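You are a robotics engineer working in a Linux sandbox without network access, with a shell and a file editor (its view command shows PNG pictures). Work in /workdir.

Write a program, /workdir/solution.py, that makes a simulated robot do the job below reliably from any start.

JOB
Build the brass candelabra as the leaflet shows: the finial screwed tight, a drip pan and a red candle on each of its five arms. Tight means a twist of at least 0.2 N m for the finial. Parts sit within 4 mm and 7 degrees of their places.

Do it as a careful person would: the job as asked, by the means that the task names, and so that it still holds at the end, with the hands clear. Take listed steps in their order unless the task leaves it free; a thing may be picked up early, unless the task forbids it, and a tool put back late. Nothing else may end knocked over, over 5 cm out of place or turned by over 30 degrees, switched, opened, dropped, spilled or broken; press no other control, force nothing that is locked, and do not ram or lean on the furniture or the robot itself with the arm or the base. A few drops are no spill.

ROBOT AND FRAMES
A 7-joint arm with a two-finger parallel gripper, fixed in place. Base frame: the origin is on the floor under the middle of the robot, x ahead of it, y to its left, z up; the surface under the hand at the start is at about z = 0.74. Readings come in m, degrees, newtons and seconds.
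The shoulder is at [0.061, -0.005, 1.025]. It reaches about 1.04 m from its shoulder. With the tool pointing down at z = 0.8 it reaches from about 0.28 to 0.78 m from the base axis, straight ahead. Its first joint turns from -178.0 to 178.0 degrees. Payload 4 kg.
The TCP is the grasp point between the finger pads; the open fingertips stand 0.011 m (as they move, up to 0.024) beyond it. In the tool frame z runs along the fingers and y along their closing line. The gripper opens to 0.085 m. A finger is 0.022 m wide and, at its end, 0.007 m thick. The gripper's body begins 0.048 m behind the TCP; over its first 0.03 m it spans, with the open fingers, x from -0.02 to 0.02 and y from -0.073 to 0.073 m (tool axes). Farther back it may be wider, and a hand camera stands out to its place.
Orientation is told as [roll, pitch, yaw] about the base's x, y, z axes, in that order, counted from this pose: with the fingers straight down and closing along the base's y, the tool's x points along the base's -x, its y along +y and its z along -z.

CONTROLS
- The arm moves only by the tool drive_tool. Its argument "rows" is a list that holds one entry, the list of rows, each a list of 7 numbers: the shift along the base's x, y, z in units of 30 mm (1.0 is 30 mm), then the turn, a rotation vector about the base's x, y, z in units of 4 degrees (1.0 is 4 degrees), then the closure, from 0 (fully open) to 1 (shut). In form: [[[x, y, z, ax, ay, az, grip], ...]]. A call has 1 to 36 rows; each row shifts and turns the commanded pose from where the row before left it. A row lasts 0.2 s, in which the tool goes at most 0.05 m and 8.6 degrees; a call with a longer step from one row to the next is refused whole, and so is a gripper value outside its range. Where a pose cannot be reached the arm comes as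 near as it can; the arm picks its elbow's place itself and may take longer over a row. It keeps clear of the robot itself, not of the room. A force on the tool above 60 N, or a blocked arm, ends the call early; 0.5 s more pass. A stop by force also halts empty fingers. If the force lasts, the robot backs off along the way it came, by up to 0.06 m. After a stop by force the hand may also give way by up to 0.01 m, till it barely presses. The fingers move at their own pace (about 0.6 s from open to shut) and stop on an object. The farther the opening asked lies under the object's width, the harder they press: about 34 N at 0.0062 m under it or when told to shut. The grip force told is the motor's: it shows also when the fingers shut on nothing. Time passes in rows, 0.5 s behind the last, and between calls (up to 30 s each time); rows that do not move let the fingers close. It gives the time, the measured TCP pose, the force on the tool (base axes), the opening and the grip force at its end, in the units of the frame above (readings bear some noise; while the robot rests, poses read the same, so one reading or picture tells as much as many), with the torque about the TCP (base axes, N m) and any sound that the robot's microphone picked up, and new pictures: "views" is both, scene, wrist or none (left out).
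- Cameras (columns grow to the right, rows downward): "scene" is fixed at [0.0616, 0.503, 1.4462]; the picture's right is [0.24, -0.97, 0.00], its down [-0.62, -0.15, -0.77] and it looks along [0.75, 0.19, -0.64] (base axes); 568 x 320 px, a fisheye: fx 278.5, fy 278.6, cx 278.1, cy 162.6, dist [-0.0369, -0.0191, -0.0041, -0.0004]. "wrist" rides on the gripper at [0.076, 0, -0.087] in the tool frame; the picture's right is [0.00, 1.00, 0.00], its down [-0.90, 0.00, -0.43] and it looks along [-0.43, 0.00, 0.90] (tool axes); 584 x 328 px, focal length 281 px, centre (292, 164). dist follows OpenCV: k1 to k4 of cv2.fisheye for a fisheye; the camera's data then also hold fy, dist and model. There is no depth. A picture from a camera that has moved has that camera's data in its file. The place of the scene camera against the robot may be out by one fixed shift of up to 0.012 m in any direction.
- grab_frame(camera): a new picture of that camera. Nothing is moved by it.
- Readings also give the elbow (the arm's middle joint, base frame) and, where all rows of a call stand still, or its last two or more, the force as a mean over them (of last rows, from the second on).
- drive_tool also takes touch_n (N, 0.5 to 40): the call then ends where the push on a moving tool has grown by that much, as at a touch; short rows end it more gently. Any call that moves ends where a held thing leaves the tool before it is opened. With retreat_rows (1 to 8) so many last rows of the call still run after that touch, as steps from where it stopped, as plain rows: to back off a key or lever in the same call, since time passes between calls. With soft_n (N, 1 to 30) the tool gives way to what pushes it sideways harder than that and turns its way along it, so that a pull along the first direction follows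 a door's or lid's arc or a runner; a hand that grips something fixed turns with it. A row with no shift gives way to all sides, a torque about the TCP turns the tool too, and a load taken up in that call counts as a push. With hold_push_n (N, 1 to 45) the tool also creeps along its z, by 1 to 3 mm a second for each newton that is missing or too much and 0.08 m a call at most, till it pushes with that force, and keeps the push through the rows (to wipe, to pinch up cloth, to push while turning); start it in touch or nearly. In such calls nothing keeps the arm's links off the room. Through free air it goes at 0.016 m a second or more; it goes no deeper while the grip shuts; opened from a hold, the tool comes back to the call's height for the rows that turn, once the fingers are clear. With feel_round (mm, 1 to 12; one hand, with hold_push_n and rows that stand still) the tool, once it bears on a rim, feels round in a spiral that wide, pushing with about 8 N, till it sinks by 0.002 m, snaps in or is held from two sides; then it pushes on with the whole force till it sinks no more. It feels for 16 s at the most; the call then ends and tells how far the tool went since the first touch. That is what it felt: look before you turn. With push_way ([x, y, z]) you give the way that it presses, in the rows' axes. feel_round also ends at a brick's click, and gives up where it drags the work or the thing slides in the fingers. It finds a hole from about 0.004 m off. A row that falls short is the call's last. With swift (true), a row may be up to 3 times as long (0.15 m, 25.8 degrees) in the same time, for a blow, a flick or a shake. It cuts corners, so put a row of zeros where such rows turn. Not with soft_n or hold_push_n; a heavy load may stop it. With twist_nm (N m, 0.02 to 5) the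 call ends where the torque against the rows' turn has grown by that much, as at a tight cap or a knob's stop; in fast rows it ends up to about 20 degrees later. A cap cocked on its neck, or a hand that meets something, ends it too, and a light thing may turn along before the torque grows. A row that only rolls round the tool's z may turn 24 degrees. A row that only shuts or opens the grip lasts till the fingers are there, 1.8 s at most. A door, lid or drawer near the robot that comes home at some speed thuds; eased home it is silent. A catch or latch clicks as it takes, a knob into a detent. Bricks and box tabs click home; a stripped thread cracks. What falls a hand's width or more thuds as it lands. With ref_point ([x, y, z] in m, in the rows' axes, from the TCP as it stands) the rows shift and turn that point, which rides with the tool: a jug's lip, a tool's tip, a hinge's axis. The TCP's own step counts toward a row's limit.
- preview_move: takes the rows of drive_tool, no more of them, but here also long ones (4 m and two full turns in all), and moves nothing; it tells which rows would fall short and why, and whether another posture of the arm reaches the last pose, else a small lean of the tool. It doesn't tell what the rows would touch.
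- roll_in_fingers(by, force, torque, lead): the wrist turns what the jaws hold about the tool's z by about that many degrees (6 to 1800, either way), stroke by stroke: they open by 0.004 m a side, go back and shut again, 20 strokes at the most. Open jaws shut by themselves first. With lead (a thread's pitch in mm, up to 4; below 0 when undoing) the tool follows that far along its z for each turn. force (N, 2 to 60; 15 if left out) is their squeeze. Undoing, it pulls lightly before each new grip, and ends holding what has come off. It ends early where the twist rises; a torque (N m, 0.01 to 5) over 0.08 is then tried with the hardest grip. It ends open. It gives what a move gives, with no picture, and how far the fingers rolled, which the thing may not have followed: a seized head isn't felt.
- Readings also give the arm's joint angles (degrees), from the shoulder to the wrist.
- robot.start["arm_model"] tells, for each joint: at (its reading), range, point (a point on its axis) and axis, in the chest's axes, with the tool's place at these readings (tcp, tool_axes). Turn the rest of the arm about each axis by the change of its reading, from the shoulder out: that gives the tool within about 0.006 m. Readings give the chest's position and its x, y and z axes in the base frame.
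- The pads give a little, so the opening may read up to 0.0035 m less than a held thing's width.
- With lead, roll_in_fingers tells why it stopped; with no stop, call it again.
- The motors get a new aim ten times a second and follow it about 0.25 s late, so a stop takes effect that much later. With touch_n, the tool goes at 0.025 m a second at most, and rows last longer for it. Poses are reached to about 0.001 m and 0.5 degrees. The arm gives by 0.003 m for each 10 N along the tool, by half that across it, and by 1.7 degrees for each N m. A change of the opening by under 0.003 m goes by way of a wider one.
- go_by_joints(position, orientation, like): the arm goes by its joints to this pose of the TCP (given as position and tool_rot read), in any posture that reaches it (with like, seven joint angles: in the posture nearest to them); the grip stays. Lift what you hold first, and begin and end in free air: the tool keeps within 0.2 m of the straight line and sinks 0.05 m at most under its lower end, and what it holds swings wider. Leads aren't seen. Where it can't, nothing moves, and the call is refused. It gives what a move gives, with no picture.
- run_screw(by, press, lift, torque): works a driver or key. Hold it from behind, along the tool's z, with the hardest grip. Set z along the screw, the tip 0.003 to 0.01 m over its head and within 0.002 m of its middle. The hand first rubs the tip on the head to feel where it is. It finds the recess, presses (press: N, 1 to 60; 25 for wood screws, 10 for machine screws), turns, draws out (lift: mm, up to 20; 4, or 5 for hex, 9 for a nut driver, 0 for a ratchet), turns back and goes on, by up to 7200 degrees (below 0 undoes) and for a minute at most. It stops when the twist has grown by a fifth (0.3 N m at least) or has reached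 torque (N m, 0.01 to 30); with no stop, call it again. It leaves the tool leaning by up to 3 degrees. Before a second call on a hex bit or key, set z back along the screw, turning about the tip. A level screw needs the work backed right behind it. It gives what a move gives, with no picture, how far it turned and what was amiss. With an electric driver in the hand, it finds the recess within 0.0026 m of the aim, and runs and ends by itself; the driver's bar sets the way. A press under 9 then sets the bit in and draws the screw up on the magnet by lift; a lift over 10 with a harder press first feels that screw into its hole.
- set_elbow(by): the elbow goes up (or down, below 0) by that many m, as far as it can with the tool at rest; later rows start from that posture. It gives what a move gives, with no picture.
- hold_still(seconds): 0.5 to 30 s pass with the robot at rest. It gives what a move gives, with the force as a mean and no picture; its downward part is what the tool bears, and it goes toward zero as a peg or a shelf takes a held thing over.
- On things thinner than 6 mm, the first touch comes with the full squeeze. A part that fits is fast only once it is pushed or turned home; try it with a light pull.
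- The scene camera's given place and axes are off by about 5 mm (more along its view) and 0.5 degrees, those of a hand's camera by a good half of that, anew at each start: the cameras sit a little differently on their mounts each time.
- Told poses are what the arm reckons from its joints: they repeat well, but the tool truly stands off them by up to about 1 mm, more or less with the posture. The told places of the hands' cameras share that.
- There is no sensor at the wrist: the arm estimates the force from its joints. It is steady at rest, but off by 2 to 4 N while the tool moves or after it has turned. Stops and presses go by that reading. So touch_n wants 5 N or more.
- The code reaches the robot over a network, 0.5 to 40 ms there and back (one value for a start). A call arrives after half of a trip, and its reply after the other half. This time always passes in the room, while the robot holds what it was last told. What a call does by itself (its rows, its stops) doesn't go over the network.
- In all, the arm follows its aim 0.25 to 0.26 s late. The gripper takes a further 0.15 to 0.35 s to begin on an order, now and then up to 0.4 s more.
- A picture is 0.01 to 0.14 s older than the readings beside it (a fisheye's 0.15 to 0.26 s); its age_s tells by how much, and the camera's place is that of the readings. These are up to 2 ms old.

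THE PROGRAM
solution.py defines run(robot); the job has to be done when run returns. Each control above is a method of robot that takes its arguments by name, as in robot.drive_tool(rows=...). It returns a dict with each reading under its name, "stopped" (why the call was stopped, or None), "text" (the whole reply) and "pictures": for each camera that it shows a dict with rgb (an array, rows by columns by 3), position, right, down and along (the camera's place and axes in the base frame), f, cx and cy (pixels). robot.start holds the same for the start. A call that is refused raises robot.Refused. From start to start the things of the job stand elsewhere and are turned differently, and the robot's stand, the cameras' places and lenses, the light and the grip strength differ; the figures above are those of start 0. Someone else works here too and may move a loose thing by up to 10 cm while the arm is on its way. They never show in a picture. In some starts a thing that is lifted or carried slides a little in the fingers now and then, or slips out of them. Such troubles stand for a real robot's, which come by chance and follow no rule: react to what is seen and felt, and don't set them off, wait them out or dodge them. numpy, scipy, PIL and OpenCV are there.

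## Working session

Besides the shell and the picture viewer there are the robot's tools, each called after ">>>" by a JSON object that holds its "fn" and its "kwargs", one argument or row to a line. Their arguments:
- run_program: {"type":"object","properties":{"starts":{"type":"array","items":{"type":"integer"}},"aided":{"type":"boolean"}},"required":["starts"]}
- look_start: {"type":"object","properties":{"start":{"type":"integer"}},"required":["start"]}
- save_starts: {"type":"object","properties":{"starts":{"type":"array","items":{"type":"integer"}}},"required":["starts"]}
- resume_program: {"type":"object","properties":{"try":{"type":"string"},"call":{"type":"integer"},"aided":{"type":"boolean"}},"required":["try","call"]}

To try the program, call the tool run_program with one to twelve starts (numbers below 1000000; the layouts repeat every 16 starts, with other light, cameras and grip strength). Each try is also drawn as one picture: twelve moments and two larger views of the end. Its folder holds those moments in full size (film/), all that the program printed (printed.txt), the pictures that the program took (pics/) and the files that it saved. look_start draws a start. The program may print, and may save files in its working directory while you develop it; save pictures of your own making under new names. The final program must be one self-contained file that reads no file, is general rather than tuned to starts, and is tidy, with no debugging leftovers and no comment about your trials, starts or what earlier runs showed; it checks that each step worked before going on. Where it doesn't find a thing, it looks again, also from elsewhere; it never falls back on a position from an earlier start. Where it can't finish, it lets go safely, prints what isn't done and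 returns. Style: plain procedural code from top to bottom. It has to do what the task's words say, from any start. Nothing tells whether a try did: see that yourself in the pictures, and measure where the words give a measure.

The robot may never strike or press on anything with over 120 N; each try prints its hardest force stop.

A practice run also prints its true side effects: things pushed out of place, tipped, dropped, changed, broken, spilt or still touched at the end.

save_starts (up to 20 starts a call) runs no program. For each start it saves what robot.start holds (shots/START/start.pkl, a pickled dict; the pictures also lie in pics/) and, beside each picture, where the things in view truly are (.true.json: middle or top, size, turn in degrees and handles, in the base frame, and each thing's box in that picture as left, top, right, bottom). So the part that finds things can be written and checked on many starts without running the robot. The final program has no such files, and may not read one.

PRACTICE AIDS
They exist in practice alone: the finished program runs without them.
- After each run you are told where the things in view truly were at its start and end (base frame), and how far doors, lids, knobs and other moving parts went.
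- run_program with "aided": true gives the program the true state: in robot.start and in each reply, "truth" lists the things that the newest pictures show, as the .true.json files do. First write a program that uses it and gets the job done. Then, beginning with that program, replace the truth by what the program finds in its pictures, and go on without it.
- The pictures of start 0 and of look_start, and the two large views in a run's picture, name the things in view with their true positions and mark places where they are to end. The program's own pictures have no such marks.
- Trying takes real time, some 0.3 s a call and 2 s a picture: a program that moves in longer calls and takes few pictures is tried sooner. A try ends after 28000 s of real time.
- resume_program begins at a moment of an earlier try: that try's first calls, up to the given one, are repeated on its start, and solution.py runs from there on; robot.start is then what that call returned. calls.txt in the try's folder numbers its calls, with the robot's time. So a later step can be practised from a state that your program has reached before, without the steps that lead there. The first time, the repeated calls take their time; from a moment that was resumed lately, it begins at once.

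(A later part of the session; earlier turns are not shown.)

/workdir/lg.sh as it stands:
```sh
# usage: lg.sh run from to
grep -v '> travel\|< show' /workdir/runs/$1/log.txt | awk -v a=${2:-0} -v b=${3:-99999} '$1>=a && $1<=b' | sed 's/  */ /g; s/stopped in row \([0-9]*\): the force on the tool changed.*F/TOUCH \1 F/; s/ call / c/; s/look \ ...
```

```bash
cd /workdir && cat sh.py dev.py; sed -n 1,120p src/p1_shapes.py
```

```text
from dev import *
# sh.py run cols scale n1 n2 ...   (n- : no overlay)
ims=[]
for n in sys.argv[4:]:
    v=recall(f"{sys.argv[1]}/{int(n.rstrip('-')):03d}"); ims.append(draw(v,[] if n.endswith('-') else parts(),float(sys.argv[3]),mask=False))
tile(ims,int(sys.argv[2]))
import pickle,glob,time,sys,os
_src=''.join(open(f).read() for f in sorted(glob.glob('/workdir/src/p[0-9]*.py')))
exec(compile(_src,'prog','exec'))
np.set_printoptions(precision=2,suppress=True,linewidth=200)
def reset(start=None):
    W.clear(); W.update(parts=[],skins={},fix=np.zeros(6),table=0.74,tone=None,mount=None)
    q=start['pictures']['wrist']; W['mount']=(np.array(q['position'])-start['position'])@camera_axes(q)
def load(f):
    d=pickle.load(open(f,'rb')); v=make_view(d['pic'],d['p'],d['R'],d['w']); v['d']=d; v['name']=f.split('/')[-1][:-4]; return v
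def start_of(s): return pickle.load(open(f'/workdir/shots/{s}/start.pkl','rb'))
def draw(v,ps,sc=2,box=None,mask=True,key='rgb'):
    im=v['rgb'][:,:,::-1]*1.2 if key=='rgb' else np.dstack([v[key]*255]*3)
    if mask: im=im+(1-v['clear'][...,None])*[50,0,0]
    im=np.clip(im,0,255).astype(np.uint8); x0,y0,x1,y1=box or (0,0,584,328)
    M=np.array([[sc,0,-x0*sc+(sc-1)/2],[0,sc,-y0*sc+(sc-1)/2]],np.float32); im=cv2.warpAffine(im,M,(int((x1-x0)*sc),int((y1-y0)*sc)),flags=cv2.INTER_CUBIC)
    for p in ps:
        _,px,n,b=sketch(p,v)
        for q,bb in zip(px,b):
            q=M@np.r_[q,1]
            if abs(q).max()<5000: cv2.circle(im,(int(round(q[0]*8)),int(round(q[1]*8))),7,(255,0,255) if bb else (255,255,0),-1,cv2.LINE_AA,3)
    cv2.putText(im,v.get('name',''),(3,14),0,0.5,(0,255,255),1); return im
def zoom(v,p,size=400,extra=(),pad=6):
    px=project(v,body(p)); c=(px.min(0)+px.max(0))/2; h=np.ptp(px,axis=0).max()/2+pad
    return cv2.resize(draw(v,[p,*extra],size/2/h,(c[0]-h,c[1]-h,c[0]+h,c[1]+h)),(size,size))
def tile(ims,cols,out='/workdir/v/t.png'):
    h=max(i.shape[0] for i in ims); w=max(i.shape[1] for i in ims)
    ims=[cv2.copyMakeBorder(i,0,h-i.shape[0],0,w-i.shape[1],0) for i in ims]
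    while len(ims)%cols: ims.append(np.zeros((h,w,3),np.uint8))
    cv2.imwrite(out,np.vstack([np.hstack(ims[i:i+cols]) for i in range(0,len(ims),cols)]))
TN=dict(foot='foot',thick='thick',hub='socket hub',cover='cover',slim='slim',finial='finial',pan='pan',candle='dinner candle',arm='candelabra arm')
def truths(views,kind):
    out=[]
    for v in views:
        for t in v['d']['truth'] or []:
            if TN[kind] in t['name'] and not any(np.linalg.norm(np.array(t['centre'])-o['centre'])<0.003 for o in out): out.append(t)
    return out
def recall(f):
    """load a debug pickle: sets W, returns the view"""
    f=glob.glob(f'/workdir/runs/{f}*.pkl')[0] if not f.endswith('.pkl') else f
    d=pickle.load(open(f,'rb')); skins=W.get('skins',{}); W.clear(); W.update(d['W'],parts=d['parts'],skins=skins,p=d['p'],R=d['R'],opening=d['w'],clutter=np.zeros((MAP_CELLS,MAP_CELLS),np.float32),stale=False)
    if 'maps' in d:
        import zlib; W['clutter'],W['bare']=pickle.loads(zlib.decompress(d['maps']))
    v=make_view(d['pic'],d['p'],d['R'],d['w']); v['d']=d; v['name']=f.split('/')[-2][:3]+'/'+f.split('/')[-1][:-4]; return v
"""Builds the five-arm brass candelabra, guided by the wrist camera.

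Lengths are in metres and angles in degrees; the shapes of the parts are written in millimetres.
A part is a dict with its kind, its pose (R, t) in the base frame and its state: loose, fallen, held or mounted.
"""
import itertools
import math

import cv2
import numpy as np
from scipy.spatial import cKDTree
from scipy.spatial.transform import Rotation

W = {}  # all that is known of the robot and the room
UP = np.array([0.0, 0.0, 1.0])
TOOL_DOWN = np.diag([-1.0, 1.0, -1.0])


# ---------------------------------------------------------------- small geometry

def unit(v):
    return v / (np.linalg.norm(v, axis=-1, keepdims=True) + 1e-12)


def spin(heading, droop=0.0):
    """Axes turned to a heading, with their x dipped by droop."""
    return Rotation.from_euler("yz", [droop, heading], degrees=True).as_matrix()


def turned(vector):
    return Rotation.from_rotvec(vector).as_matrix()


def heading_of(v):
    return math.degrees(math.atan2(v[1], v[0]))


def wrapped(angle, period=360.0):
    return (angle + period / 2) % period - period / 2


def angle_between(a, b):
    return math.degrees(math.acos(np.clip(unit(a) @ unit(b), -1, 1)))


def gap(a, b):
    """Distance in plan."""
    return np.linalg.norm((np.asarray(a)[..., :2] - np.asarray(b)[..., :2]), axis=-1)


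def corners(low, high):
    return np.array(np.meshgrid(*zip(low, high))).reshape(3, -1).T


def ramp(x, low, high):
    return np.clip((x - low) / (high - low), 0, 1)


# ---------------------------------------------------------------- the parts

def lathe(profile, creases=(), x=0.0):
    """A turned body from its (radius, height) outline; creases are corners that show as lines."""
    p = np.array(profile, float) / 1000
    grid = np.zeros((int(p[:, 1].max() * 4000) + 3, int(p[:, 0].max() * 4000) + 3), np.uint8)
    cv2.fillPoly(grid, [np.round(p * 4000 * 16).astype(np.int32)], 1, shift=4)
    grid = cv2.erode(grid, np.ones((3, 3), np.uint8))
    return dict(profile=p, grid=grid, creases=creases, centre=np.array([x / 1000, 0, 0]))


def socket_lines():
    lines = []
    for k in range(5):
        ring = np.array([(14, -4.1, 22), (24, -4.1, 22), (24, 4.1, 22), (14, 4.1, 22)]) @ spin(72 * k).T / 1000
        lines += [(ring[i - 1], ring[i]) for i in range(4)]
    return np.array(lines)


ARM_TUBE = np.array([(10.1, 0, 5.8), (19.2, 0, 6.9), (26, 0, 6.2), (33.9, 0, -2.2), (39.6, 0, -10.9),
                     (46.1, 0, -25.1), (55.3, 0, -33.9), (65.9, 0, -38.8), (76.2, 0, -38.9), (87.6, 0, -33.7),
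                     (97.1, 0, -26.3), (102.9, 0, -14.4), (103.7, 0, -2)]) / 1000
ARM_BLOCK = np.array([(-5, -5.6, 0), (10.2, 5.6, 11.2)]) / 1000
ARM_PEG = np.array([(-5.4, -3.75, -19.6), (4, 3.75, 0)]) / 1000
PEG_TIP = np.array([-0.0007, 0, -0.0196])
CUP = [(0, 2.8), (17.8, 2.8), (17.8, 6.1), (13.3, 6.1), (13.3, 31.2), (10.4, 31.2), (10.4, 9), (0, 9)]
SHAPES = {
    "foot": lathe([(0, 0), (67.9, 0), (67.9, 5.1), (57.4, 12.5), (21.7, 23.4), (15, 30), (15, 36), (4, 36),
                   (4, 191), (3, 194), (0, 194)]),
    "thick": lathe([(4.2, 0), (14.9, 0), (18.5, 3.4), (19.9, 10.7), (20.8, 18), (19.7, 23.2), (16.2, 30.4),
                    (12.7, 37.1), (11.1, 41.7), (11.1, 46.7), (12.9, 51.8), (17, 54.9), (4.2, 54.9)], [12]),
    "hub": dict(lathe([(4.2, 0), (28.8, 0), (30.8, 2), (30.8, 19.8), (28.8, 22), (4.2, 22)], [5]),
                lines=socket_lines()),
    "cover": lathe([(4.2, 0), (25.8, 0), (25.8, 7.9), (25.4, 8.8), (17, 10.2), (8, 11), (4.2, 11)], [6]),
    "slim": lathe([(4.2, 0), (13.9, 0), (10.9, 3.7), (8.8, 8.9), (9.1, 15), (10.8, 20.9), (12.5, 24.6),
                   (12.8, 32.4), (11.9, 39), (10, 44.8), (4.2, 45)], [9, 10]),
    "finial": lathe([(0, 0), (13, 0), (13.3, 13.4), (11.2, 18.7), (7.8, 22.7), (9.5, 28.4), (0.4, 41), (0, 41)], [2]),
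    "pan": lathe([(14.2, 0), (26.6, 0), (28.1, 10.3), (26.3, 10.3), (24.8, 3), (14.2, 1.4)], [2, 3]),
    "candle": lathe([(0, 0), (9.5, 0), (9.5, 22), (8.15, 98.5), (2, 110), (0, 110)]),
    "arm": dict(lathe(CUP, [5], 103.7), tube=ARM_TUBE, boxes=[ARM_BLOCK]),
    "free arm": dict(lathe(CUP, [5], 103.7), tube=ARM_TUBE, boxes=[ARM_BLOCK, ARM_PEG]),
    "cup": lathe(CUP, [5]),
}
TUBE_RADIUS = 0.00395


def new_part(kind, t, R=np.eye(3)):
    """A loose part; hidden is the stretch of its height that does not show, as of a candle in its block."""
    hidden = (-1, 0.03) if kind == "candle" and R[2, 2] > 0.9 else (0, 0)
    return dict(kind=kind, t=np.array(t, float), R=R, state="loose", hidden=hidden, views=[])


def parts(kind=None, state=None):
    return [p for p in W["parts"] if kind in (None, p["kind"]) and state in (None, p["state"])]


def others(part):
    return [p for p in parts() if p is not part]


def the(kind):
    return parts(kind)[0]
```

```bash
cd /workdir && grep -n "!!" runs/017_start22/log.txt | cut -c1-160; grep -n "!!" runs/017_start24/log.txt | cut -c1-160;  grep -n "!!" runs/017_start16/log.txt runs/017_start31/log.txt runs/017_start26/log.txt runs/017_start28/log.txt runs/017_start19/log.txt runs/017_start30/log.txt runs/017_start18/log.txt| sed 's/  */ /g' | cut -c1-180
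```

```text
171: 383.4   !! pick_arm the arm slipped out of the fingers w 0.0 shut 0.0121
123: 284.9     !! travel the arm slipped out of the fingers w 0.0 shut 0.012
runs/017_start16/log.txt:11: 12.9 !! regain the way was blocked w 0.0853 shut None
runs/017_start16/log.txt:345: 855.4 !! travel the pan slipped out of the fingers w 0.0 shut 0.0551
runs/017_start16/log.txt:397: 963.5 !! travel the pan slipped out of the fingers w 0.0 shut 0.0549
runs/017_start31/log.txt:265: 722.5 !! travel the pan slipped out of the fingers w 0.0 shut 0.0555
runs/017_start31/log.txt:362: 914.0 !! travel the pan slipped out of the fingers w 0.0 shut 0.0555
runs/017_start31/log.txt:393: 972.9 !! regain the way was blocked w 0.0849 shut 0.0555
runs/017_start31/log.txt:457:1100.9 !! close_on the fingers did not get hold of the pan w 0.0699 shut 0.0
runs/017_start26/log.txt:305: 806.8 !! close_on the fingers did not get hold of the pan w 0.0699 shut 0.0
runs/017_start26/log.txt:351: 885.5 !! travel the pan slipped out of the fingers w 0.0 shut 0.0549
runs/017_start26/log.txt:402: 983.5 !! travel the pan slipped out of the fingers w 0.0 shut 0.0531
runs/017_start28/log.txt:124: 269.0 !! travel the arm slipped out of the fingers w 0.0 shut 0.012
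runs/017_start28/log.txt:423:1178.9 !! close_on the fingers did not get hold of the pan w 0.0699 shut 0.0
runs/017_start28/log.txt:534:1393.5 !! travel the pan slipped out of the fingers w 0.0 shut 0.0548
runs/017_start19/log.txt:24: 51.5 !! confirm things are no longer as they were round the thick w 0.0571 shut None
runs/017_start30/log.txt:95: 217.5 !! pick the finial slipped out of the fingers w 0.0 shut 0.0265
runs/017_start30/log.txt:276: 638.2 !! pick the cover slipped out of the fingers w 0.0 shut 0.0484
runs/017_start30/log.txt:354: 807.9 !! travel the slim slipped out of the fingers w 0.0 shut 0.0255
runs/017_start30/log.txt:438:1029.1 !! travel the slim slipped out of the fingers w 0.0 shut 0.0239
runs/017_start18/log.txt:163: 363.5 !! travel the arm slipped out of the fingers w 0.0 shut 0.012
runs/017_start18/log.txt:319: 706.0 !! travel the cover slipped out of the fingers w 0.0 shut 0.0515
```

```bash
cd /workdir && sed -n 1,14p runs/017_start16/log.txt | sed 's/  */ /g' | cut -c1-330; echo; sed -n 384,398p runs/017_start31/log.txt | sed 's/  */ /g' | cut -c1-330; echo; sed -n 450,458p runs/017_start31/log.txt | sed 's/  */ /g' | cut -c1-200;  sed -n 298,306p runs/017_start26/log.txt | sed 's/  */ /g' | cut -c1-200
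```

```text
 cwd /workdir/runs/017_start16 []
 0.8 # 1 stopped in row 2: the arm was blocked (arm near the robot's body); the commanded pose is now the measured one F [-1.1, -0.4, -0.2] w 0.0853
 0.8 > survey
 0.8 > travel [ 391.7 346.8 1060.6] h40/l40 0.085 False
 7.5 look 001_survey call 4 q [ 54 1 4 118 16 23 -22]
 7.5 > travel [ 378.1 312.5 1059.3] h40/l25 0.085 False
 10.6 look 002_survey call 7 q [ 51 2 5 107 3 45 -8]
 10.6 > travel [241.5 433.2 989.3] h-5/l25 0.085 False
 12.9 # 8 stopped in row 8: the arm was blocked (arm near the robot's body); the commanded pose is now the measured one F [-1.8, 1.1, 2.0] w 0.0853
 12.9 > regain [241.5 433.2 989.3] h-5/l25
 12.9 !! regain the way was blocked w 0.0853 shut None
 12.9 > survey
 12.9 > travel [ 391.7 346.8 1060.6] h40/l40 0.085 False
 16.5 look 003_survey call 11 q [ 78 0 28 118 16 24 -22]

 959.5 > travel [ 214. 582.8 1011.2] h70/l40 0.085 False
 962.7 look 081_survey call 457 q [ 70 20 -10 103 28 19 -31]
 962.7 > travel [ 79.4 520.2 1048.4] h90/l25 0.085 False
 965.8 look 082_survey call 460 q [ 64 15 -29 96 11 46 -7]
 965.8 > inspect [pan] [371.6 290.6 755.8]
 965.8 > look_round [371.6 290.6 755.8] 4
 965.8 > travel [296.1 314.4 862. ] h-17/l48 0.085 False
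 972.9 # 461 stopped in row 12: the arm was blocked (arm near the robot's body); the commanded pose is now the measured one F [-1.0, 1.1, -1.2] w 0.0849
 972.9 > regain [296.1 314.4 873.3] h-17/l48
 972.9 !! regain the way was blocked w 0.0849 shut 0.0555
 972.9 > survey
 972.9 > travel [ 390.6 345.8 1059.2] h40/l40 0.085 False
 977.2 look 083_survey call 464 q [ 64 0 14 118 18 23 -24]
 977.2 > travel [ 376.8 311.3 1058.4] h40/l25 0.085 False
 980.3 look 084_survey call 467 q [ 61 2 16 108 2 46 -7]

1082.3 < sits True pan [0.56] err [ 0.4 -0.5 0.3] tilt 0.1/0 yaw -41.9/-70.0
1082.3 > pick pan [25,20,30]
1082.3 > travel [541.6 203. 839.2] h-47/l25 0.07 False
1090.6 elbow [ 75. 55. 70. 95. -35. 53. -49.] -> [ 50. 38. 20. 94. 18. 47. -93.] time_s: 1090.6 position: [0.5413, 0.203, 0.8721] tool_rot: [0.1, 25.2, 132.9] fo
1092.1 look 101_pick_confirm call 530 q [ 50 42 20 96 17 42 -95]
1092.1 < confirm 0.92 err [-1. -0.4 0. ] tilt 0.0/0 yaw 0.0/-37.0
1094.9 < feel_to miss [ 0.1 -0.3 0.4] F [2.1, 2.7, -1.3]
1100.9 !! close_on the fingers did not get hold of the pan w 0.0699 shut 0.0
1100.9 > survey
 791.1 look 053_onto_cup_verify call 347 q [60 42 7 68 -7 45 5]
 791.1 < sits True pan [0.85] err [-0.8 0.1 1.3] tilt 0.3/0 yaw 12.3/-87.0
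 791.1 > pick pan [25,20,30]
 791.1 > travel [ 67. 528.3 839.6] h29/l25 0.07 False
 797.8 look 054_pick_confirm call 350 q [ 103 39 0 99 38 42 -103]
 797.8 < confirm 0.99 err [-0.8 -0.4 0.4] tilt 0.0/0 yaw -147.6/-165.0
 800.5 < feel_to miss [-0. -0.3 1. ] F [-1.1, -0.3, 3.9]
 806.8 !! close_on the fingers did not get hold of the pan w 0.0699 shut 0.0
 806.8 > survey
```

```bash
cd /workdir && sh lg.sh 017_start22 360 520 170 | head -70
```

```text
 368.3 pic030 c207 q [ 72 19 -5 119 -74 -23 53]
 368.3 < sits True arm [0.63] err [-0.7 0.5 3.5] tilt 1.9/4 yaw -23.9/-24.0
 368.3 > clear_sweep
 368.3 > pick_arm arm
 374.1 pic031 c210 q [ 94 48 -14 82 -103 -44 75]
 374.1 < confirm 0.88 err [-1.2 -0.1 -0.2] tilt 3.8/4 yaw 51.7/52.0
 376.9 < feel_to miss [-0.2 0.3 -1.2] F [2.3, -0.7, 0.5]
 379.1 < close_on w 0.0121 miss [0.4 0.1 0.3] F [1.8, -0.5, -0.2]
 383.4 # 216 stopped in row 7: the held thing left the tool; the commanded pose is now the measured one F [0.2, 0.7, -1.2] w 0.0
 383.4 !! pick_arm the arm slipped out of the fingers w 0.0 shut 0.0121
 383.4 > survey
 383.4 > flip_wrist False
 400.7 pic032 c222 q [ 62 0 12 118 17 23 -24]
 403.7 pic033 c225 q [ 59 2 14 107 2 46 -7]
 407.6 pic034 c228 q [ 95 23 16 94 21 62 -95]
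 411.9 pic035 c231 q [61 40 -6 57 4 83 -6]
 415.6 pic036 c234 q [ 65 6 -10 104 7 46 -13]
 420.3 pic037 c237 q [ 84 18 -10 97 22 30 -28]
 425.2 elbow [ 2. 37. -68. 96. 14. 56. 56.] -> [ 28. 23. -23. 97. -19. 57. 86.] time_s: 425.2 position: [0.2882, 0.4053, 0.9893] tool_rot: [0.0, 25.2, -55.2] fo
 426.7 pic038 c241 q [ 27 23 -23 97 -19 57 86]
 426.7 < find_rod [289.2 516.4 740.2] 0.76 err [-0.8 0.4 0.2] tilt 0.0/0 yaw 143.6/-37.0
 440.5 pic039 c244 q [ 42 11 8 106 10 34 -21]
 444.2 pic040 c247 q [ 69 17 8 108 26 18 -39]
 447.4 pic041 c250 q [ 73 20 -6 104 24 18 -28]
 450.4 pic042 c253 q [ 65 15 -28 96 9 46 -5]
 450.4 > inspect [arm] [151. 793.2 780.9]
 450.4 > look_round [151. 793.2 780.9] 4
 467.5 elbow [ 84. 58. -35. 92. 115. 66. -130.] -> [ 99. 52. -9. 93. 106. 49. -138.] time_s: 467.5 position: [0.0924, 0.7124, 0.8729] tool_rot: [-0.5, 60.0, -126.9] 
 468.9 pic043 c257 q [ 99 53 -9 92 106 50 -138]
 474.2 elbow [ 66. 63. -55. 50. 57. 62. -24.] -> [ 77. 55. -16. 51. 17. 52. -8.] time_s: 474.2 position: [0.1487, 0.7639, 0.9106] tool_rot: [0.1, 24.2, -96.2] fo
 475.7 pic044 c261 q [ 78 55 -16 50 17 53 -8]
 482.4 elbow [ 42. 61. -52. 81. 22. 17. 35.] -> [ 60. 50. -12. 82. -63. 28. 100.] time_s: 482.4 position: [0.1821, 0.7204, 0.8873] tool_rot: [-0.1, 48.0, -66.6] f
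 484.6 pic045 c265 q [ 60 50 -12 82 -63 28 100]
 488.0 pic046 c268 q [ 52 74 -13 39 -50 73 106]
 488.0 < find_tumbled arm merit 0.81 err [-0.8 -0. 0.4] tilt 26.0/26 yaw 51.9/52.0
 488.0 < inspect True arm fallen [ 91.1 717.2 819.9] err [-0.8 -0. 0.4] tilt 26.0/26 yaw 51.9/52.0
 488.0 < survey fix [ 1.2 -1.1 4.5] [ 1.5 2.7 -1.6] table 0.7402 missing [] fallen [arm]
 488.0 < plan_odd_grip []
 488.0 < plan_push None
 488.0 > survey
 511.4 pic047 c271 q [ 82 0 32 118 17 23 -24]
 514.4 pic048 c274 q [ 79 2 34 108 2 46 -6]
 519.6 pic049 c277 q [ 94 23 15 94 22 63 -95]
```

```bash
cd /workdir && python sh.py 017_start22 2 1.4 43 44 45 46 && sh lg.sh 017_start24 270 420 170 | head -60
```

```text
 271.2 pic021 c131 q [ 62 24 -16 111 -86 -28 69]
 271.2 < sits True arm [0.48] err [ 193.7 -195.4 54.3] tilt 2.0/4 yaw -26.4/43.0
 271.2 > clear_sweep
 271.2 > pick_arm arm
 276.0 pic022 c134 q [ 95 58 -23 62 -105 -62 79]
 276.0 < confirm 0.91 err [-1.2 -0.5 -0.5] tilt 3.8/4 yaw 43.1/43.0
 278.7 < feel_to miss [ 0.1 -0.3 -0.3] F [1.3, 0.0, 0.6]
 280.4 < close_on w 0.012 miss [ 0.3 -0.2 0.8] F [1.4, 0.1, 0.3]
 283.2 > plug_in arm
 284.9 # 140 stopped in row 6: the held thing left the tool; the commanded pose is now the measured one F [3.1, -0.5, -0.1] w 0.0
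 284.9 !! travel the arm slipped out of the fingers w 0.0 shut 0.012
 284.9 > survey
 284.9 > flip_wrist False
 289.6 > regain [ 197.1 511.9 1084.8] h48/l46
 306.2 pic023 c150 q [ 61 0 11 118 16 23 -23]
 309.3 pic024 c153 q [ 58 2 13 108 3 46 -7]
 313.3 pic025 c156 q [ 93 23 14 94 22 64 -95]
 317.6 pic026 c159 q [60 40 -8 57 5 83 -7]
 321.4 pic027 c162 q [ 64 6 -10 104 7 46 -13]
 326.1 pic028 c165 q [ 81 18 -14 97 24 30 -29]
 330.9 elbow [ 2. 37. -69. 97. 15. 56. 55.] -> [ 24. 23. -29. 97. -16. 56. 83.] time_s: 330.9 position: [0.2879, 0.4045, 0.9892] tool_rot: [0.1, 25.0, -55.1] fo
 332.4 pic029 c169 q [ 24 23 -29 97 -16 56 83]
 332.4 < find_rod [325. 534.8 740.4] 0.72 err [-1. 0.8 0.4] tilt 0.0/0 yaw -71.6/-43.0
 344.1 pic030 c172 q [ 39 11 4 107 12 34 -23]
 349.2 pic031 c175 q [ 65 16 4 108 29 19 -41]
 352.5 pic032 c178 q [ 70 20 -10 104 28 18 -31]
 355.5 pic033 c181 q [ 63 15 -31 96 12 46 -8]
 355.5 > inspect [arm] [152.6 746.3 769.1]
 355.5 > look_round [152.6 746.3 769.1] 4
 376.6 elbow [ 80. 58. -43. 101. 118. 74. -134.] -> [ 99. 50. -11. 102. 110. 53. -144.] time_s: 376.6 position: [0.0921, 0.6666, 0.8743] tool_rot: [0.2, 60.1, -126.6] f
 378.0 pic034 c185 q [ 98 52 -11 101 111 54 -147]
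 381.4 pic035 c188 q [ 82 49 -25 78 66 46 -86]
 385.5 elbow [ 73. 68. -49. 30. 46. 80. -12.] -> [ 78. 63. -19. 31. 18. 76. -5.] time_s: 385.5 position: [0.1522, 0.7441, 0.9021] tool_rot: [-0.1, 12.0, -97.2] f
 386.9 pic036 c192 q [ 78 63 -19 31 18 76 -6]
 393.2 elbow [ 30. 80. -72. 54. 11. 61. 83.] -> [ 47. 64. -12. 55. -53. 73. 113.] time_s: 393.2 position: [0.251, 0.6729, 0.9089] tool_rot: [0.5, 60.1, -36.5] for
 394.8 pic037 c196 q [ 47 66 -12 55 -52 72 114]
 394.8 < find_tumbled arm merit 0.79 err [-1.1 -0.6 1. ] tilt 109.1/109 yaw 60.5/60.0
 394.8 < inspect True arm fallen [102.9 688.6 836.5] err [-1.1 -0.6 1. ] tilt 109.1/109 yaw 60.5/60.0
 394.8 < survey fix [-4.1 0.8 -3.9] [0.4 0.2 0.4] table 0.7404 missing [] fallen [arm]
 394.8 < plan_odd_grip []
 394.8 < plan_push None
 394.8 > survey
 409.1 pic038 c199 q [ 76 0 26 119 18 23 -24]
 412.1 pic039 c202 q [ 73 2 28 108 2 46 -6]
 416.9 pic040 c205 q [ 94 23 14 94 22 63 -96]
```

View /workdir/v/t.png

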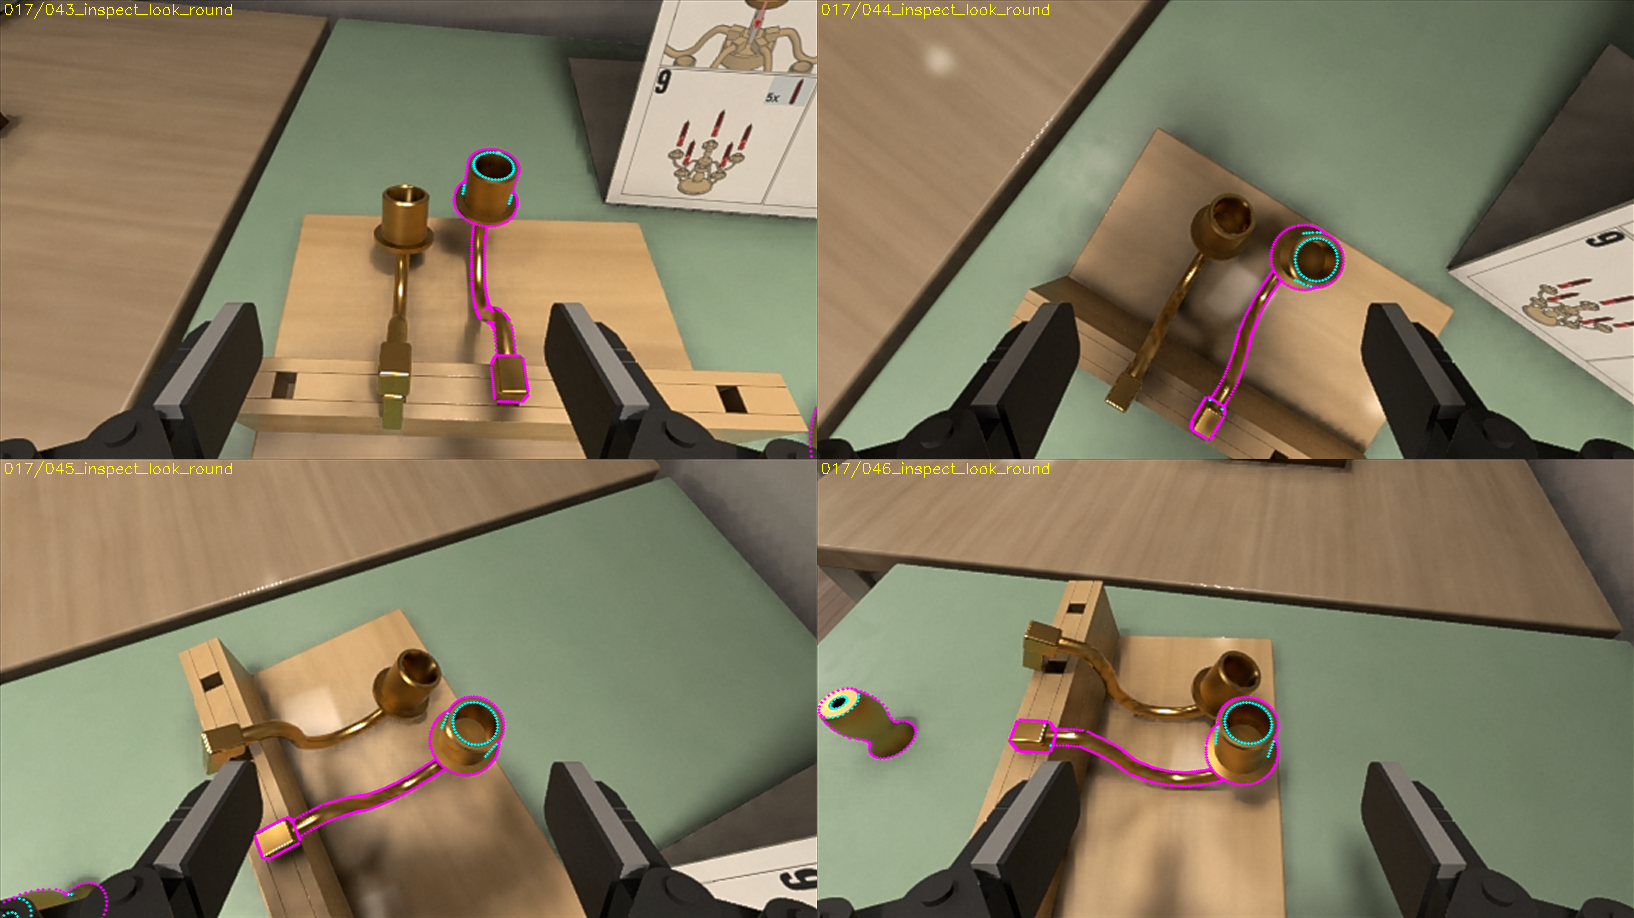

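```bash
cd /workdir && python sh.py 017_start24 2 1.4 34 35 36 37; grep -n "plan_odd_grip\|plan_socket\|find_tumbled arm\|put_down\|plug_in_by\|level_arm\|free_place" runs/017_start18/log.txt runs/017_start28/log.txt | sed 's/  */ /g' | cut -c1-200 | head -30
```

```text
runs/017_start18/log.txt:62: 136.9 > put_down finial
runs/017_start18/log.txt:63: 136.9 < free_place [[150. 450. 740.2],h180/l180,False]
runs/017_start18/log.txt:65: 141.7 look 015_put_down_show call 75 q [ 95 39 24 103 -22 43 -59]
runs/017_start18/log.txt:204: 471.5 < find_tumbled arm merit 0.82 err [-0.3 -1.2 -0.6] tilt 75.2/75 yaw 100.5/101.0
runs/017_start18/log.txt:209: 471.5 < plan_odd_grip [[173.4 751.4 784.9],h13/l17,[103.7 0. 23. ],[ 0. 0. 1000.],False]
runs/017_start18/log.txt:217: 500.1 > put_down arm
runs/017_start18/log.txt:218: 500.1 < free_place [[ 30. 590. 740.2],h180/l180,False]
runs/017_start18/log.txt:220: 505.3 look 045_put_down_show call 265 q [105 51 23 74 -16 53 -82]
runs/017_start18/log.txt:237: 554.5 < find_tumbled arm merit 0.80 err [ 0.4 -1.1 -0.4] tilt 75.6/75 yaw 90.1/90.0
runs/017_start18/log.txt:241: 554.5 < plan_odd_grip [[ 51.9 615.4 777.4],h-1/l10,[103.7 0. 23. ],[ 0. 0. 1000.],False]
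runs/017_start18/log.txt:242: 554.5 < plan_socket [96,False]
runs/017_start18/log.txt:265: 620.3 > plug_in_by_cup arm
runs/017_start18/log.txt:268: 628.9 look 055_plug_in_by_cup_show call 319 q [ 102 68 19 48 52 78 -112]
runs/017_start18/log.txt:272: 635.6 look 056_plug_in_by_cup_see_peg call 321 q [ 100 70 20 50 53 74 -114]
runs/017_start18/log.txt:276: 639.8 look 057_plug_in_by_cup_see_peg call 325 q [ 99 71 19 46 52 76 -112]
runs/017_start18/log.txt:279: 646.2 look 058_plug_in_by_cup_see_peg call 327 q [ 98 72 17 46 53 76 -112]
runs/017_start18/log.txt:283: 650.9 look 059_plug_in_by_cup_verify call 331 q [ 98 66 17 47 53 77 -107]
runs/017_start18/log.txt:287: 655.8 look 060_plug_in_by_cup_turn_hub call 334 q [ 79 33 4 80 18 73 -112]
runs/017_start28/log.txt:64: 131.1 > put_down finial
runs/017_start28/log.txt:65: 131.1 < free_place [[130. 490. 740.],h180/l180,False]
runs/017_start28/log.txt:67: 138.8 look 015_put_down_show call 73 q [100 44 30 96 -27 48 -59]
runs/017_start28/log.txt:166: 379.5 < find_tumbled arm merit 0.71 err [ 1. -0.1 0.6] tilt 59.6/60 yaw 93.7/94.0
runs/017_start28/log.txt:169: 379.5 < plan_odd_grip [[202.8 721.8 789.9],h40/l27,[103.7 0. 23. ],[ 0. 0. 1000.],False]
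runs/017_start28/log.txt:177: 401.9 > put_down arm
runs/017_start28/log.txt:178: 401.9 < free_place [[ 50. 550. 740.],h270/l180,False]
runs/017_start28/log.txt:180: 407.5 look 039_put_down_show call 211 q [ 52 49 -30 107 -65 20 73]
runs/017_start28/log.txt:201: 483.9 < find_tumbled arm merit 0.75 err [ 1.3 0.3 -0.6] tilt 76.2/75 yaw 145.2/145.0
runs/017_start28/log.txt:203: 483.9 < plan_odd_grip [[ 53.5 593.2 782. ],h54/l16,[103.7 0. 23. ],[163.3 225.7 960.4],False]
runs/017_start28/log.txt:211: 509.7 > put_down arm
runs/017_start28/log.txt:212: 509.7 < free_place [[ 50. 590. 740.],h15/l180,False]
```

View /workdir/v/t.png

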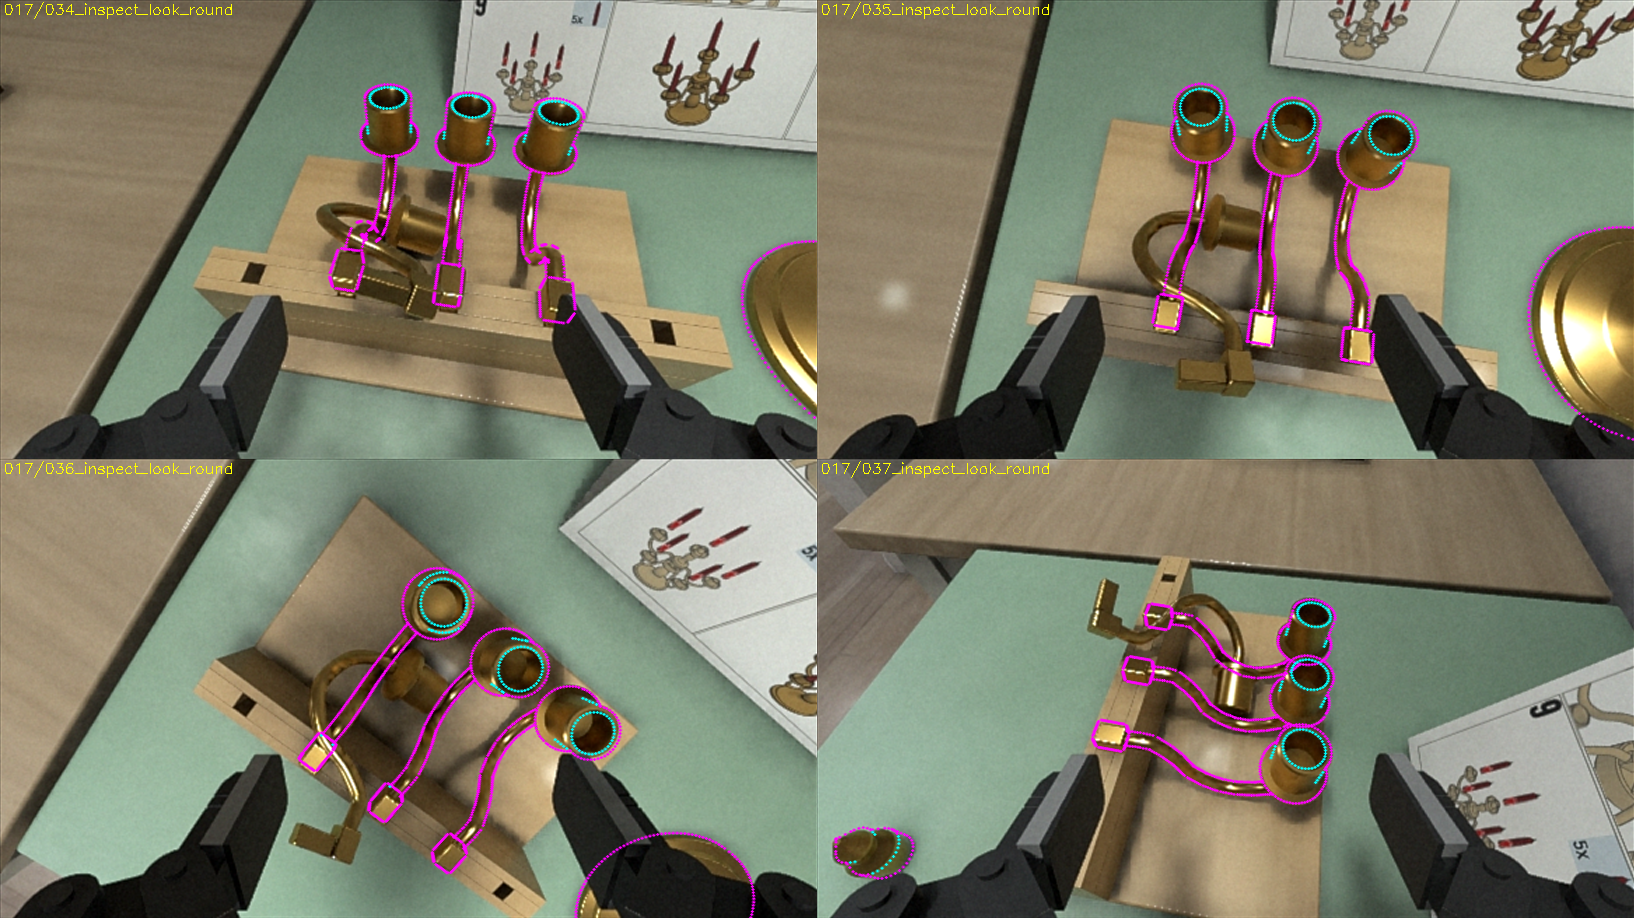

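```bash
cd /workdir && cat ed.py; cat t19.py; cat mock.py; sed -n 120,230p src/p1_shapes.py
```

```text
def sub(f,a,b,n=1):
    f='/workdir/src/'+f; s=open(f).read(); assert s.count(a)>=1,(f,a); assert n==0 or s.count(a)==1,('many',f,a); open(f,'w').write(s.replace(a,b))
def cut(f,start,end,new):
    """replace from start (incl) to end (excl)"""
    f='/workdir/src/'+f; s=open(f).read(); i=s.index(start); j=s.index(end,i+1) if end else len(s); open(f,'w').write(s[:i]+new+s[j:])
from dev import *
for f,kind,t,tilt,yaw in (('016_start15/052','finial',0,0,0),('016_start0/130','pan',0,0,0)):
    v=recall(f); part=[p for p in parts(state='fallen')]
    if not part: print('none'); continue
    part=part[0]; t0=time.time(); r=plan_push(part); print(part['kind'],part['t'],time.time()-t0)
    if r: print(r[0]*1000,facing(r[1]),angle_between(r[1][:,2],-UP),r[2]*1000,r[3])
    else: print([ (round(g,3),s*1000) for g,s in pushes_for(part,cKDTree(np.vstack([body(o) for o in others(part)])),W['table']+cv2.dilate(W['clutter'],disc(0.002)))])
"""control-flow fuzz with a kinematic stub robot and stub vision"""
from dev import *
import dev, random, traceback, copy, zlib
G=vars(dev)
class Refused(Exception): pass
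class Robot:
    Refused=Refused
    def __init__(s,start):
        s.start=start; s.p=np.array(start['position']); s.R=TOOL_DOWN.copy(); s.w=0.085; s.width=0; s.flip=False; s.t=0; s.rng=None; s.fail=0
    def reply(s,stopped=None):
        q=joints_for(s.p,s.R,s.flip)
        if q is None: M['unreach'].append((M['stack'][-3:],s.p.round(3))); q=np.zeros(7)
        elif ease(s.p,s.R,s.flip)<-12: M['awkward'].append((M['stack'][-3:],q.round()))
        return {'position':s.p.tolist(),'tool_rot':Rotation.from_matrix(s.R@TOOL_DOWN).as_euler('xyz',degrees=True).tolist(),'grip_width':s.w,'stopped':stopped,'joint angles':q.tolist(),'elbow':[0,0,1.025+UPPER_ARM*math.cos(math.radians(q[1]))-0.06*(s.rng.random()<0.1)],'time_s':s.t,'pictures':s.start['pictures']}
    def drive_tool(s,rows,**o):
        assert 1<=len(rows[0])<=36
        for r in rows[0]:
            assert np.linalg.norm(r[:3])*0.03<=0.05 and np.linalg.norm(r[3:6])*4<=8.6 and 0<=r[6]<=1,r
            if 'touch_n' in o and s.rng.random()<s.fail: return s.reply('touch')
            s.p=s.p+np.array(r[:3])*0.03; s.R=turned(np.radians(np.array(r[3:6])*4))@s.R; s.t+=0.2
            if r[6]<1: s.width=0 if s.w<(1-r[6])*0.085 and not M['closing'] else s.width
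            s.w=max((1-r[6])*0.085,s.width)
            for q in parts(state='held'):
                if M['drop'] is not None:
                    M['drop']-=1
                    if M['drop']<0:
                        M['drop']=None; s.width=s.w=0; fall(q); return s.reply('the held thing left the tool')
        return s.reply()
    def hold_still(s,seconds): return s.reply()
    def set_elbow(s,by): return s.reply()
    def go_by_joints(s,position,orientation,like):
        s.p=np.array(position); s.R=Rotation.from_euler('xyz',orientation,degrees=True).as_matrix()@TOOL_DOWN; s.flip=like[5]<0; return s.reply()
    def roll_in_fingers(s,by,force,torque,lead):
        s.p=s.p-UP*lead/1000*abs(by)/360; s.w=0.034; s.width=0
        seat=the('foot')['t'][2]+SEATS['finial']
        low=(s.p+s.R@the('finial')['hold'][1])[2]<seat+0.001
        return s.reply('the twist at the wrist rose to the torque asked for' if low and by>0 else None)
M={}
def rest(q,R,xy):
    t=np.r_[xy[:2],0]; t[2]=W['table']-(skin(q['kind'])@R[2]).min(); return new_part(q['kind'],t,R)
def fall(q):
    rng=M['rng']; k=q['kind']
    tilt=dict(thick=(0,96,96,180),hub=(0,180),cover=(0,0,180),slim=(0,92,92),finial=(0,100,100),pan=(0,0,180),candle=(91,))
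    for n in range(500):
        R=spin(rng.uniform(0,360))@turned(np.radians([rng.choice([-97,97]),0,0])) if k=='arm' else spin(rng.uniform(0,360),rng.choice(tilt[k]))
        xy=(q['t']+q['R']@middle_of(k)-R@middle_of(k))[:2]+[rng.gauss(0,0.03+n*3e-4),rng.gauss(0,0.03+n*3e-4)]
        f=rest(q,R,xy); b=body(f)
        if W['clutter'][cell_of(b)].max()==0 and cKDTree(np.vstack([body(o) for o in others(q)])).query(b)[0].min()>0.004: break
    f['state']='fallen'; M['lost'].append(f); M['log'].append(f'drop {k} tilt {angle_between(R[:,2],UP):.0f} at {f["t"].round(3)}')
def wrap(name,f):
    old=G.setdefault('_'+name,G[name]); G[name]=lambda *a,**k:f(old,*a,**k)
def setup():
    G['look']=lambda:(note(W['robot'].reply()),M['view'])[1]
    G['refitted']=lambda part,views,*a,**k:dict(part,share=0.8 if M['rng'].random()>M['blind'] else 0.1,views=views)
    G['match']=lambda *a,**k:dict(sight=1,count=100,share=.8)
    G['without']=lambda t,v:v; G['is_gone']=lambda p,v:False; G['calibrate']=lambda v:0; G['fit']=lambda *a,**k:0
    G['turn_to_sockets']=lambda *a:0; G['map_clutter']=lambda v:0; G['candidates']=lambda *a:[]
    G['sample']=lambda im,px,*a:np.ones(px.shape[:-1]); G['find_candelabra']=lambda v:0
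    def shifted(part,view,pivot):
        if M['rng'].random()>M['slide']: return []
        a=M['rng'].uniform(-70,0) if part['kind']=='arm' else M['rng'].uniform(-20,20)
        a=-a if (W['R'][:,1]@np.cross(UP,part['R'][:,0])>0) else a
        T=turned(W['R'][:,1]*math.radians(a)); M['log'].append(f'slide {part["kind"]} {a:.0f}')
        return [dict(part,R=T@part['R'],t=pivot+T@(part['t']-pivot),share=1.0)]
    G['shifted_holds']=shifted
    def find_loose(views,known):
        if not W['parts']: W['parts']=M['parts']
    G['find_loose']=find_loose
    def inspect(kinds,spot):
        look_round(spot,4); L=[q for q in M['lost'] if q['kind'] in kinds]
        q=min(L,key=lambda q:gap(q['t'],spot)); M['lost']=[x for x in M['lost'] if x is not q]; W['parts'].append(classify(q)); return True
    G['inspect']=inspect
    G['find_fallen']=lambda views:[inspect([q['kind']],q['t']+q['R']@middle_of(q['kind'])) for q in list(M['lost'])]
    def close(old,part,p,R,width,*a):
        W['robot'].width=width; M['closing']=True
        try: old(part,p,R,width,*a)
        finally: M['closing']=False
        M['drop']=M['rng'].randrange(3,14) if M['rng'].random()<M['slip'].get(part['kind'],0) else None
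    wrap('close_on',close)
    def rel(old,part,state,*a):
        M['drop']=None; old(part,state,*a); k=part['kind']; tilt=angle_between(part['R'][:,2],UP)
        if state=='loose' and (tilt>=5 or k=='arm'):
            h=heading_of(part['R'][:,2]); flat=k in('hub','cover','pan')
            R=part['R'] if k=='arm' else spin(h,0 if tilt<STEADY[k][0]+3 else 180 if flat or tilt>165 else 95)
            M['lost'].append(dict(rest(part,R,part['t']+part['R']@middle_of(k)-R@middle_of(k)),state='fallen'))
        if state=='loose': M['log'].append(f'put {k} tilt {tilt:.0f} at {part["t"].round(3)} lean {angle_between(W["R"][:,2],-UP):.0f} flip {W["flipped"]}')
    wrap('release',rel)
    def forget_(old,part):
        if part['state']=='mounted': M['lost'].append(dict(part,state='fallen'))
        old(part)
    wrap('forget',forget_)
    for n in ('pick','pick_arm','put_down','stack','screw_on','plug_in','onto_cup','clear_sweep','flip_wrist','level_arm','pick_oddly','turn_hub','plug_in_by_cup','fetch_fallen_arm','look_round','survey','study_candelabra','travel','regain'):
        def tr(old,*a,n=n,**k):
            M['stack'].append(n)
            if n in('level_arm','turn_hub','plug_in_by_cup','pick_oddly'): M['log'].append(n)
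            try: return old(*a,**k)
            finally: M['stack'].pop()
        wrap(n,tr)
    G['print']=lambda s:M['log'].append('>> '+s)
def trial(s,seed,slip={},slide=0,fail=0,blind=0):
    f=[f for f in sorted(glob.glob(f'/workdir/runs/015_start{s}/*.pkl')) if 'confirm' in f][0]
    d=pickle.load(open(f,'rb')); st=start_of(s); r=Robot(st); r.rng=rng=random.Random(seed); r.fail=fail
    for q in d['parts']: q.update(state='loose',views=[])
    M.update(rng=rng,parts=d['parts'],lost=[],log=[],stack=[],unreach=[],awkward=[],drop=None,closing=False,slip=slip,slide=slide,blind=blind,view=dict(wax=0,c=np.zeros(3),A=np.eye(3),f=1,middle=np.zeros(2)))
    def mc(v): W['clutter'],W['bare']=pickle.loads(zlib.decompress(d['maps']))
    G['map_clutter']=mc
    t=time.time()
    try: G['run'](r)
    except Exception: M['log'].append(traceback.format_exc()[-900:])
    M['log'].append(f'sim {r.t:.0f} cpu {time.time()-t:.0f} unreach {len(M["unreach"])} {M["unreach"][:2]} awkward {len(M["awkward"])} {M["awkward"][:2]}')
    return M['log']
setup()
STARTS=[0,1,2,3,4,5,6,7,9,11,14,15]
if __name__=='__main__':
    a,b=int(sys.argv[1]),int(sys.argv[2]); kw=eval('dict('+sys.argv[3]+')') if len(sys.argv)>3 else {}
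    for seed in range(a,b):
        L=trial(STARTS[seed%12],seed,**kw); sys.stdout.write(f'== seed {seed} start {STARTS[seed%12]}: '+' | '.join(L)+'\n'); sys.stdout.flush()
    return parts(kind)[0]


def solid(shape, points):
    """Which points lie in the shape's body."""
    q = points - shape["centre"]
    grid = shape["grid"]
    i = np.round(q[..., 2] * 4000).astype(int)
    j = np.round(np.hypot(q[..., 0], q[..., 1]) * 4000).astype(int)
    inside = (i > 0) & (grid[np.clip(i, 0, grid.shape[0] - 1), np.minimum(j, grid.shape[1] - 1)] > 0)
    for low, high in shape.get("boxes", ()):
        inside |= ((points > low + 3e-4) & (points < high - 3e-4)).all(-1)
    return inside


def along_line(a, b, step):
    count = max(1, round(np.linalg.norm(b - a) / step))
    return a + (b - a) * ((np.arange(count) + 0.5) / count)[:, None]


def lathe_edges(shape, eye, step):
    """Contours of a turned body: a list of (points, tangent, outward)."""
    p, eye, found = shape["profile"], eye - shape["centre"], []
    side = np.roll(p, -1, 0) - p
    normal = unit(np.stack([side[:, 1], -side[:, 0]], 1))
    away, nearest = max(math.hypot(eye[0], eye[1]), 1e-6), math.atan2(eye[1], eye[0])
    for i, (r, z) in enumerate(p):
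        if r > 0 and side[i - 1, 0] * side[i, 1] > side[i - 1, 1] * side[i, 0]:
            a = np.linspace(-math.pi, math.pi, max(14, int(2 * math.pi * r / step)), endpoint=False)
            before, after = [n[0] * (away * np.cos(a) - r) + n[1] * (eye[2] - z) > 0 for n in normal[[i - 1, i]]]
            a = nearest + a[(before != after) | (before & after & (i in shape["creases"]))]
            out = np.stack([np.cos(a), np.sin(a), 0 * a], 1)
            n = normal[i - 1] + normal[i]
            found.append((out * r + UP * z, np.cross(UP, out), out * n[0] + UP * n[1]))
        cosine = (r - normal[i, 1] * (eye[2] - z) / normal[i, 0]) / away if normal[i, 0] > 0.05 else 2
        if abs(cosine) < 1:
            for a in (nearest + math.acos(cosine), nearest - math.acos(cosine)):
                plane = np.array([[math.cos(a), math.sin(a), 0], UP])
                slant = np.linalg.norm(np.cross(unit(side[i] @ plane), unit(eye - (p[i] + side[i] / 2) @ plane)))
                points = along_line(p[i], p[i] + side[i], step / max(slant, 0.05))
                found.append((points @ plane, side[i] @ plane, normal[i] @ plane))
    return [(points + shape["centre"], tangent, outward) for points, tangent, outward in found]


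def box_edges(box, eye, step):
    found = []
    for axis in range(3):
        i, j = (axis + 1) % 3, (axis + 2) % 3
        for a, b in ((0, 0), (0, 1), (1, 0), (1, 1)):
            ends, outward = box.copy(), np.zeros(3)
            ends[:, i], ends[:, j] = box[a, i], box[b, j]
            outward[[i, j]] = 2 * a - 1, 2 * b - 1
            front = (eye - ends[0]) * outward > 0
            if front[i] != front[j]:
                found.append((along_line(*ends, step / 2)[1:-1], ends[1] - ends[0], outward))
    return found


def outline(shape, eye, step):
    """The edges that show from eye (shape's axes): points, tangents, outward directions, and which bound it."""
    found = lathe_edges(shape, eye, step)
    if "tube" in shape:
        found += [edge for box in shape["boxes"] for edge in box_edges(box, eye, step)]
        for a, b in zip(shape["tube"], shape["tube"][1:]):
            for outward in unit(np.cross(b - a, eye - a)) * np.array([[1], [-1]]):
                found.append((along_line(a, b, step) + outward * TUBE_RADIUS, b - a, outward))
    for a, b in shape.get("lines", ()):
        found.append((along_line(0.85 * a + 0.15 * b, 0.15 * a + 0.85 * b, step / 2), b - a, np.cross(b - a, UP)))
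    points, tangent, outward = [np.vstack([np.broadcast_to(f[k], f[0].shape) for f in found]) for k in range(3)]
    tangent, outward, ray = unit(tangent), unit(outward), unit(eye - points)
    depth = np.arange(0.0008, min(0.11, 2.2 * shape["profile"].max()), 0.001)[None, :, None]
    keep = ~solid(shape, points[:, None] + ray[:, None] * depth).any(1)
    points, tangent, outward, ray = points[keep], tangent[keep], outward[keep], ray[keep]
    across = unit(np.cross(tangent, ray))
    across *= np.sign((across * outward).sum(1, keepdims=True))
    bounds = ~solid(shape, (points + across * step / 2)[:, None] - ray[:, None] * depth).any(1)
    return points, tangent, outward, bounds


def block(low, high):
    """Points over the faces of a box."""
    grid = np.meshgrid(*[np.linspace(a, b, 2 + int((b - a) / 0.007)) for a, b in zip(low, high)])
    points = np.array(grid).reshape(3, -1).T
    return points[(np.isclose(points, low) | np.isclose(points, high)).any(1)]


def skin(kind):
    """Points all over a part, in its own axes."""
    if kind not in W["skins"]:
        shape, found = SHAPES[kind], []
        p = shape["profile"]
        for r, z in np.vstack([p] + [along_line(a, b, 0.005) for a, b in zip(p, p[1:]) if gap(a, b) > 0.007]):
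            a = np.linspace(0, 2 * math.pi, max(4, int(r * 1200)), endpoint=False)
            found.append(np.stack([r * np.cos(a), r * np.sin(a), z + 0 * a], 1) + shape["centre"])
        if kind == "arm":
            tube = np.vstack([along_line(a, b, 0.005) for a, b in zip(ARM_TUBE, ARM_TUBE[1:])])
            found += [block(*ARM_BLOCK), block(*ARM_PEG)]
            found += [tube + TUBE_RADIUS * d for d in np.vstack([np.eye(3), -np.eye(3)])]
        W["skins"][kind] = np.vstack(found)
    return W["skins"][kind]


def middle_of(kind):
    """The middle of a part's turned body, in its own axes."""
    z = SHAPES[kind]["profile"][:, 1]
    return SHAPES[kind]["centre"] + UP * (z.min() + z.max()) / 2


def body(part):
    return skin(part["kind"]) @ part["R"].T + part["t"]
```

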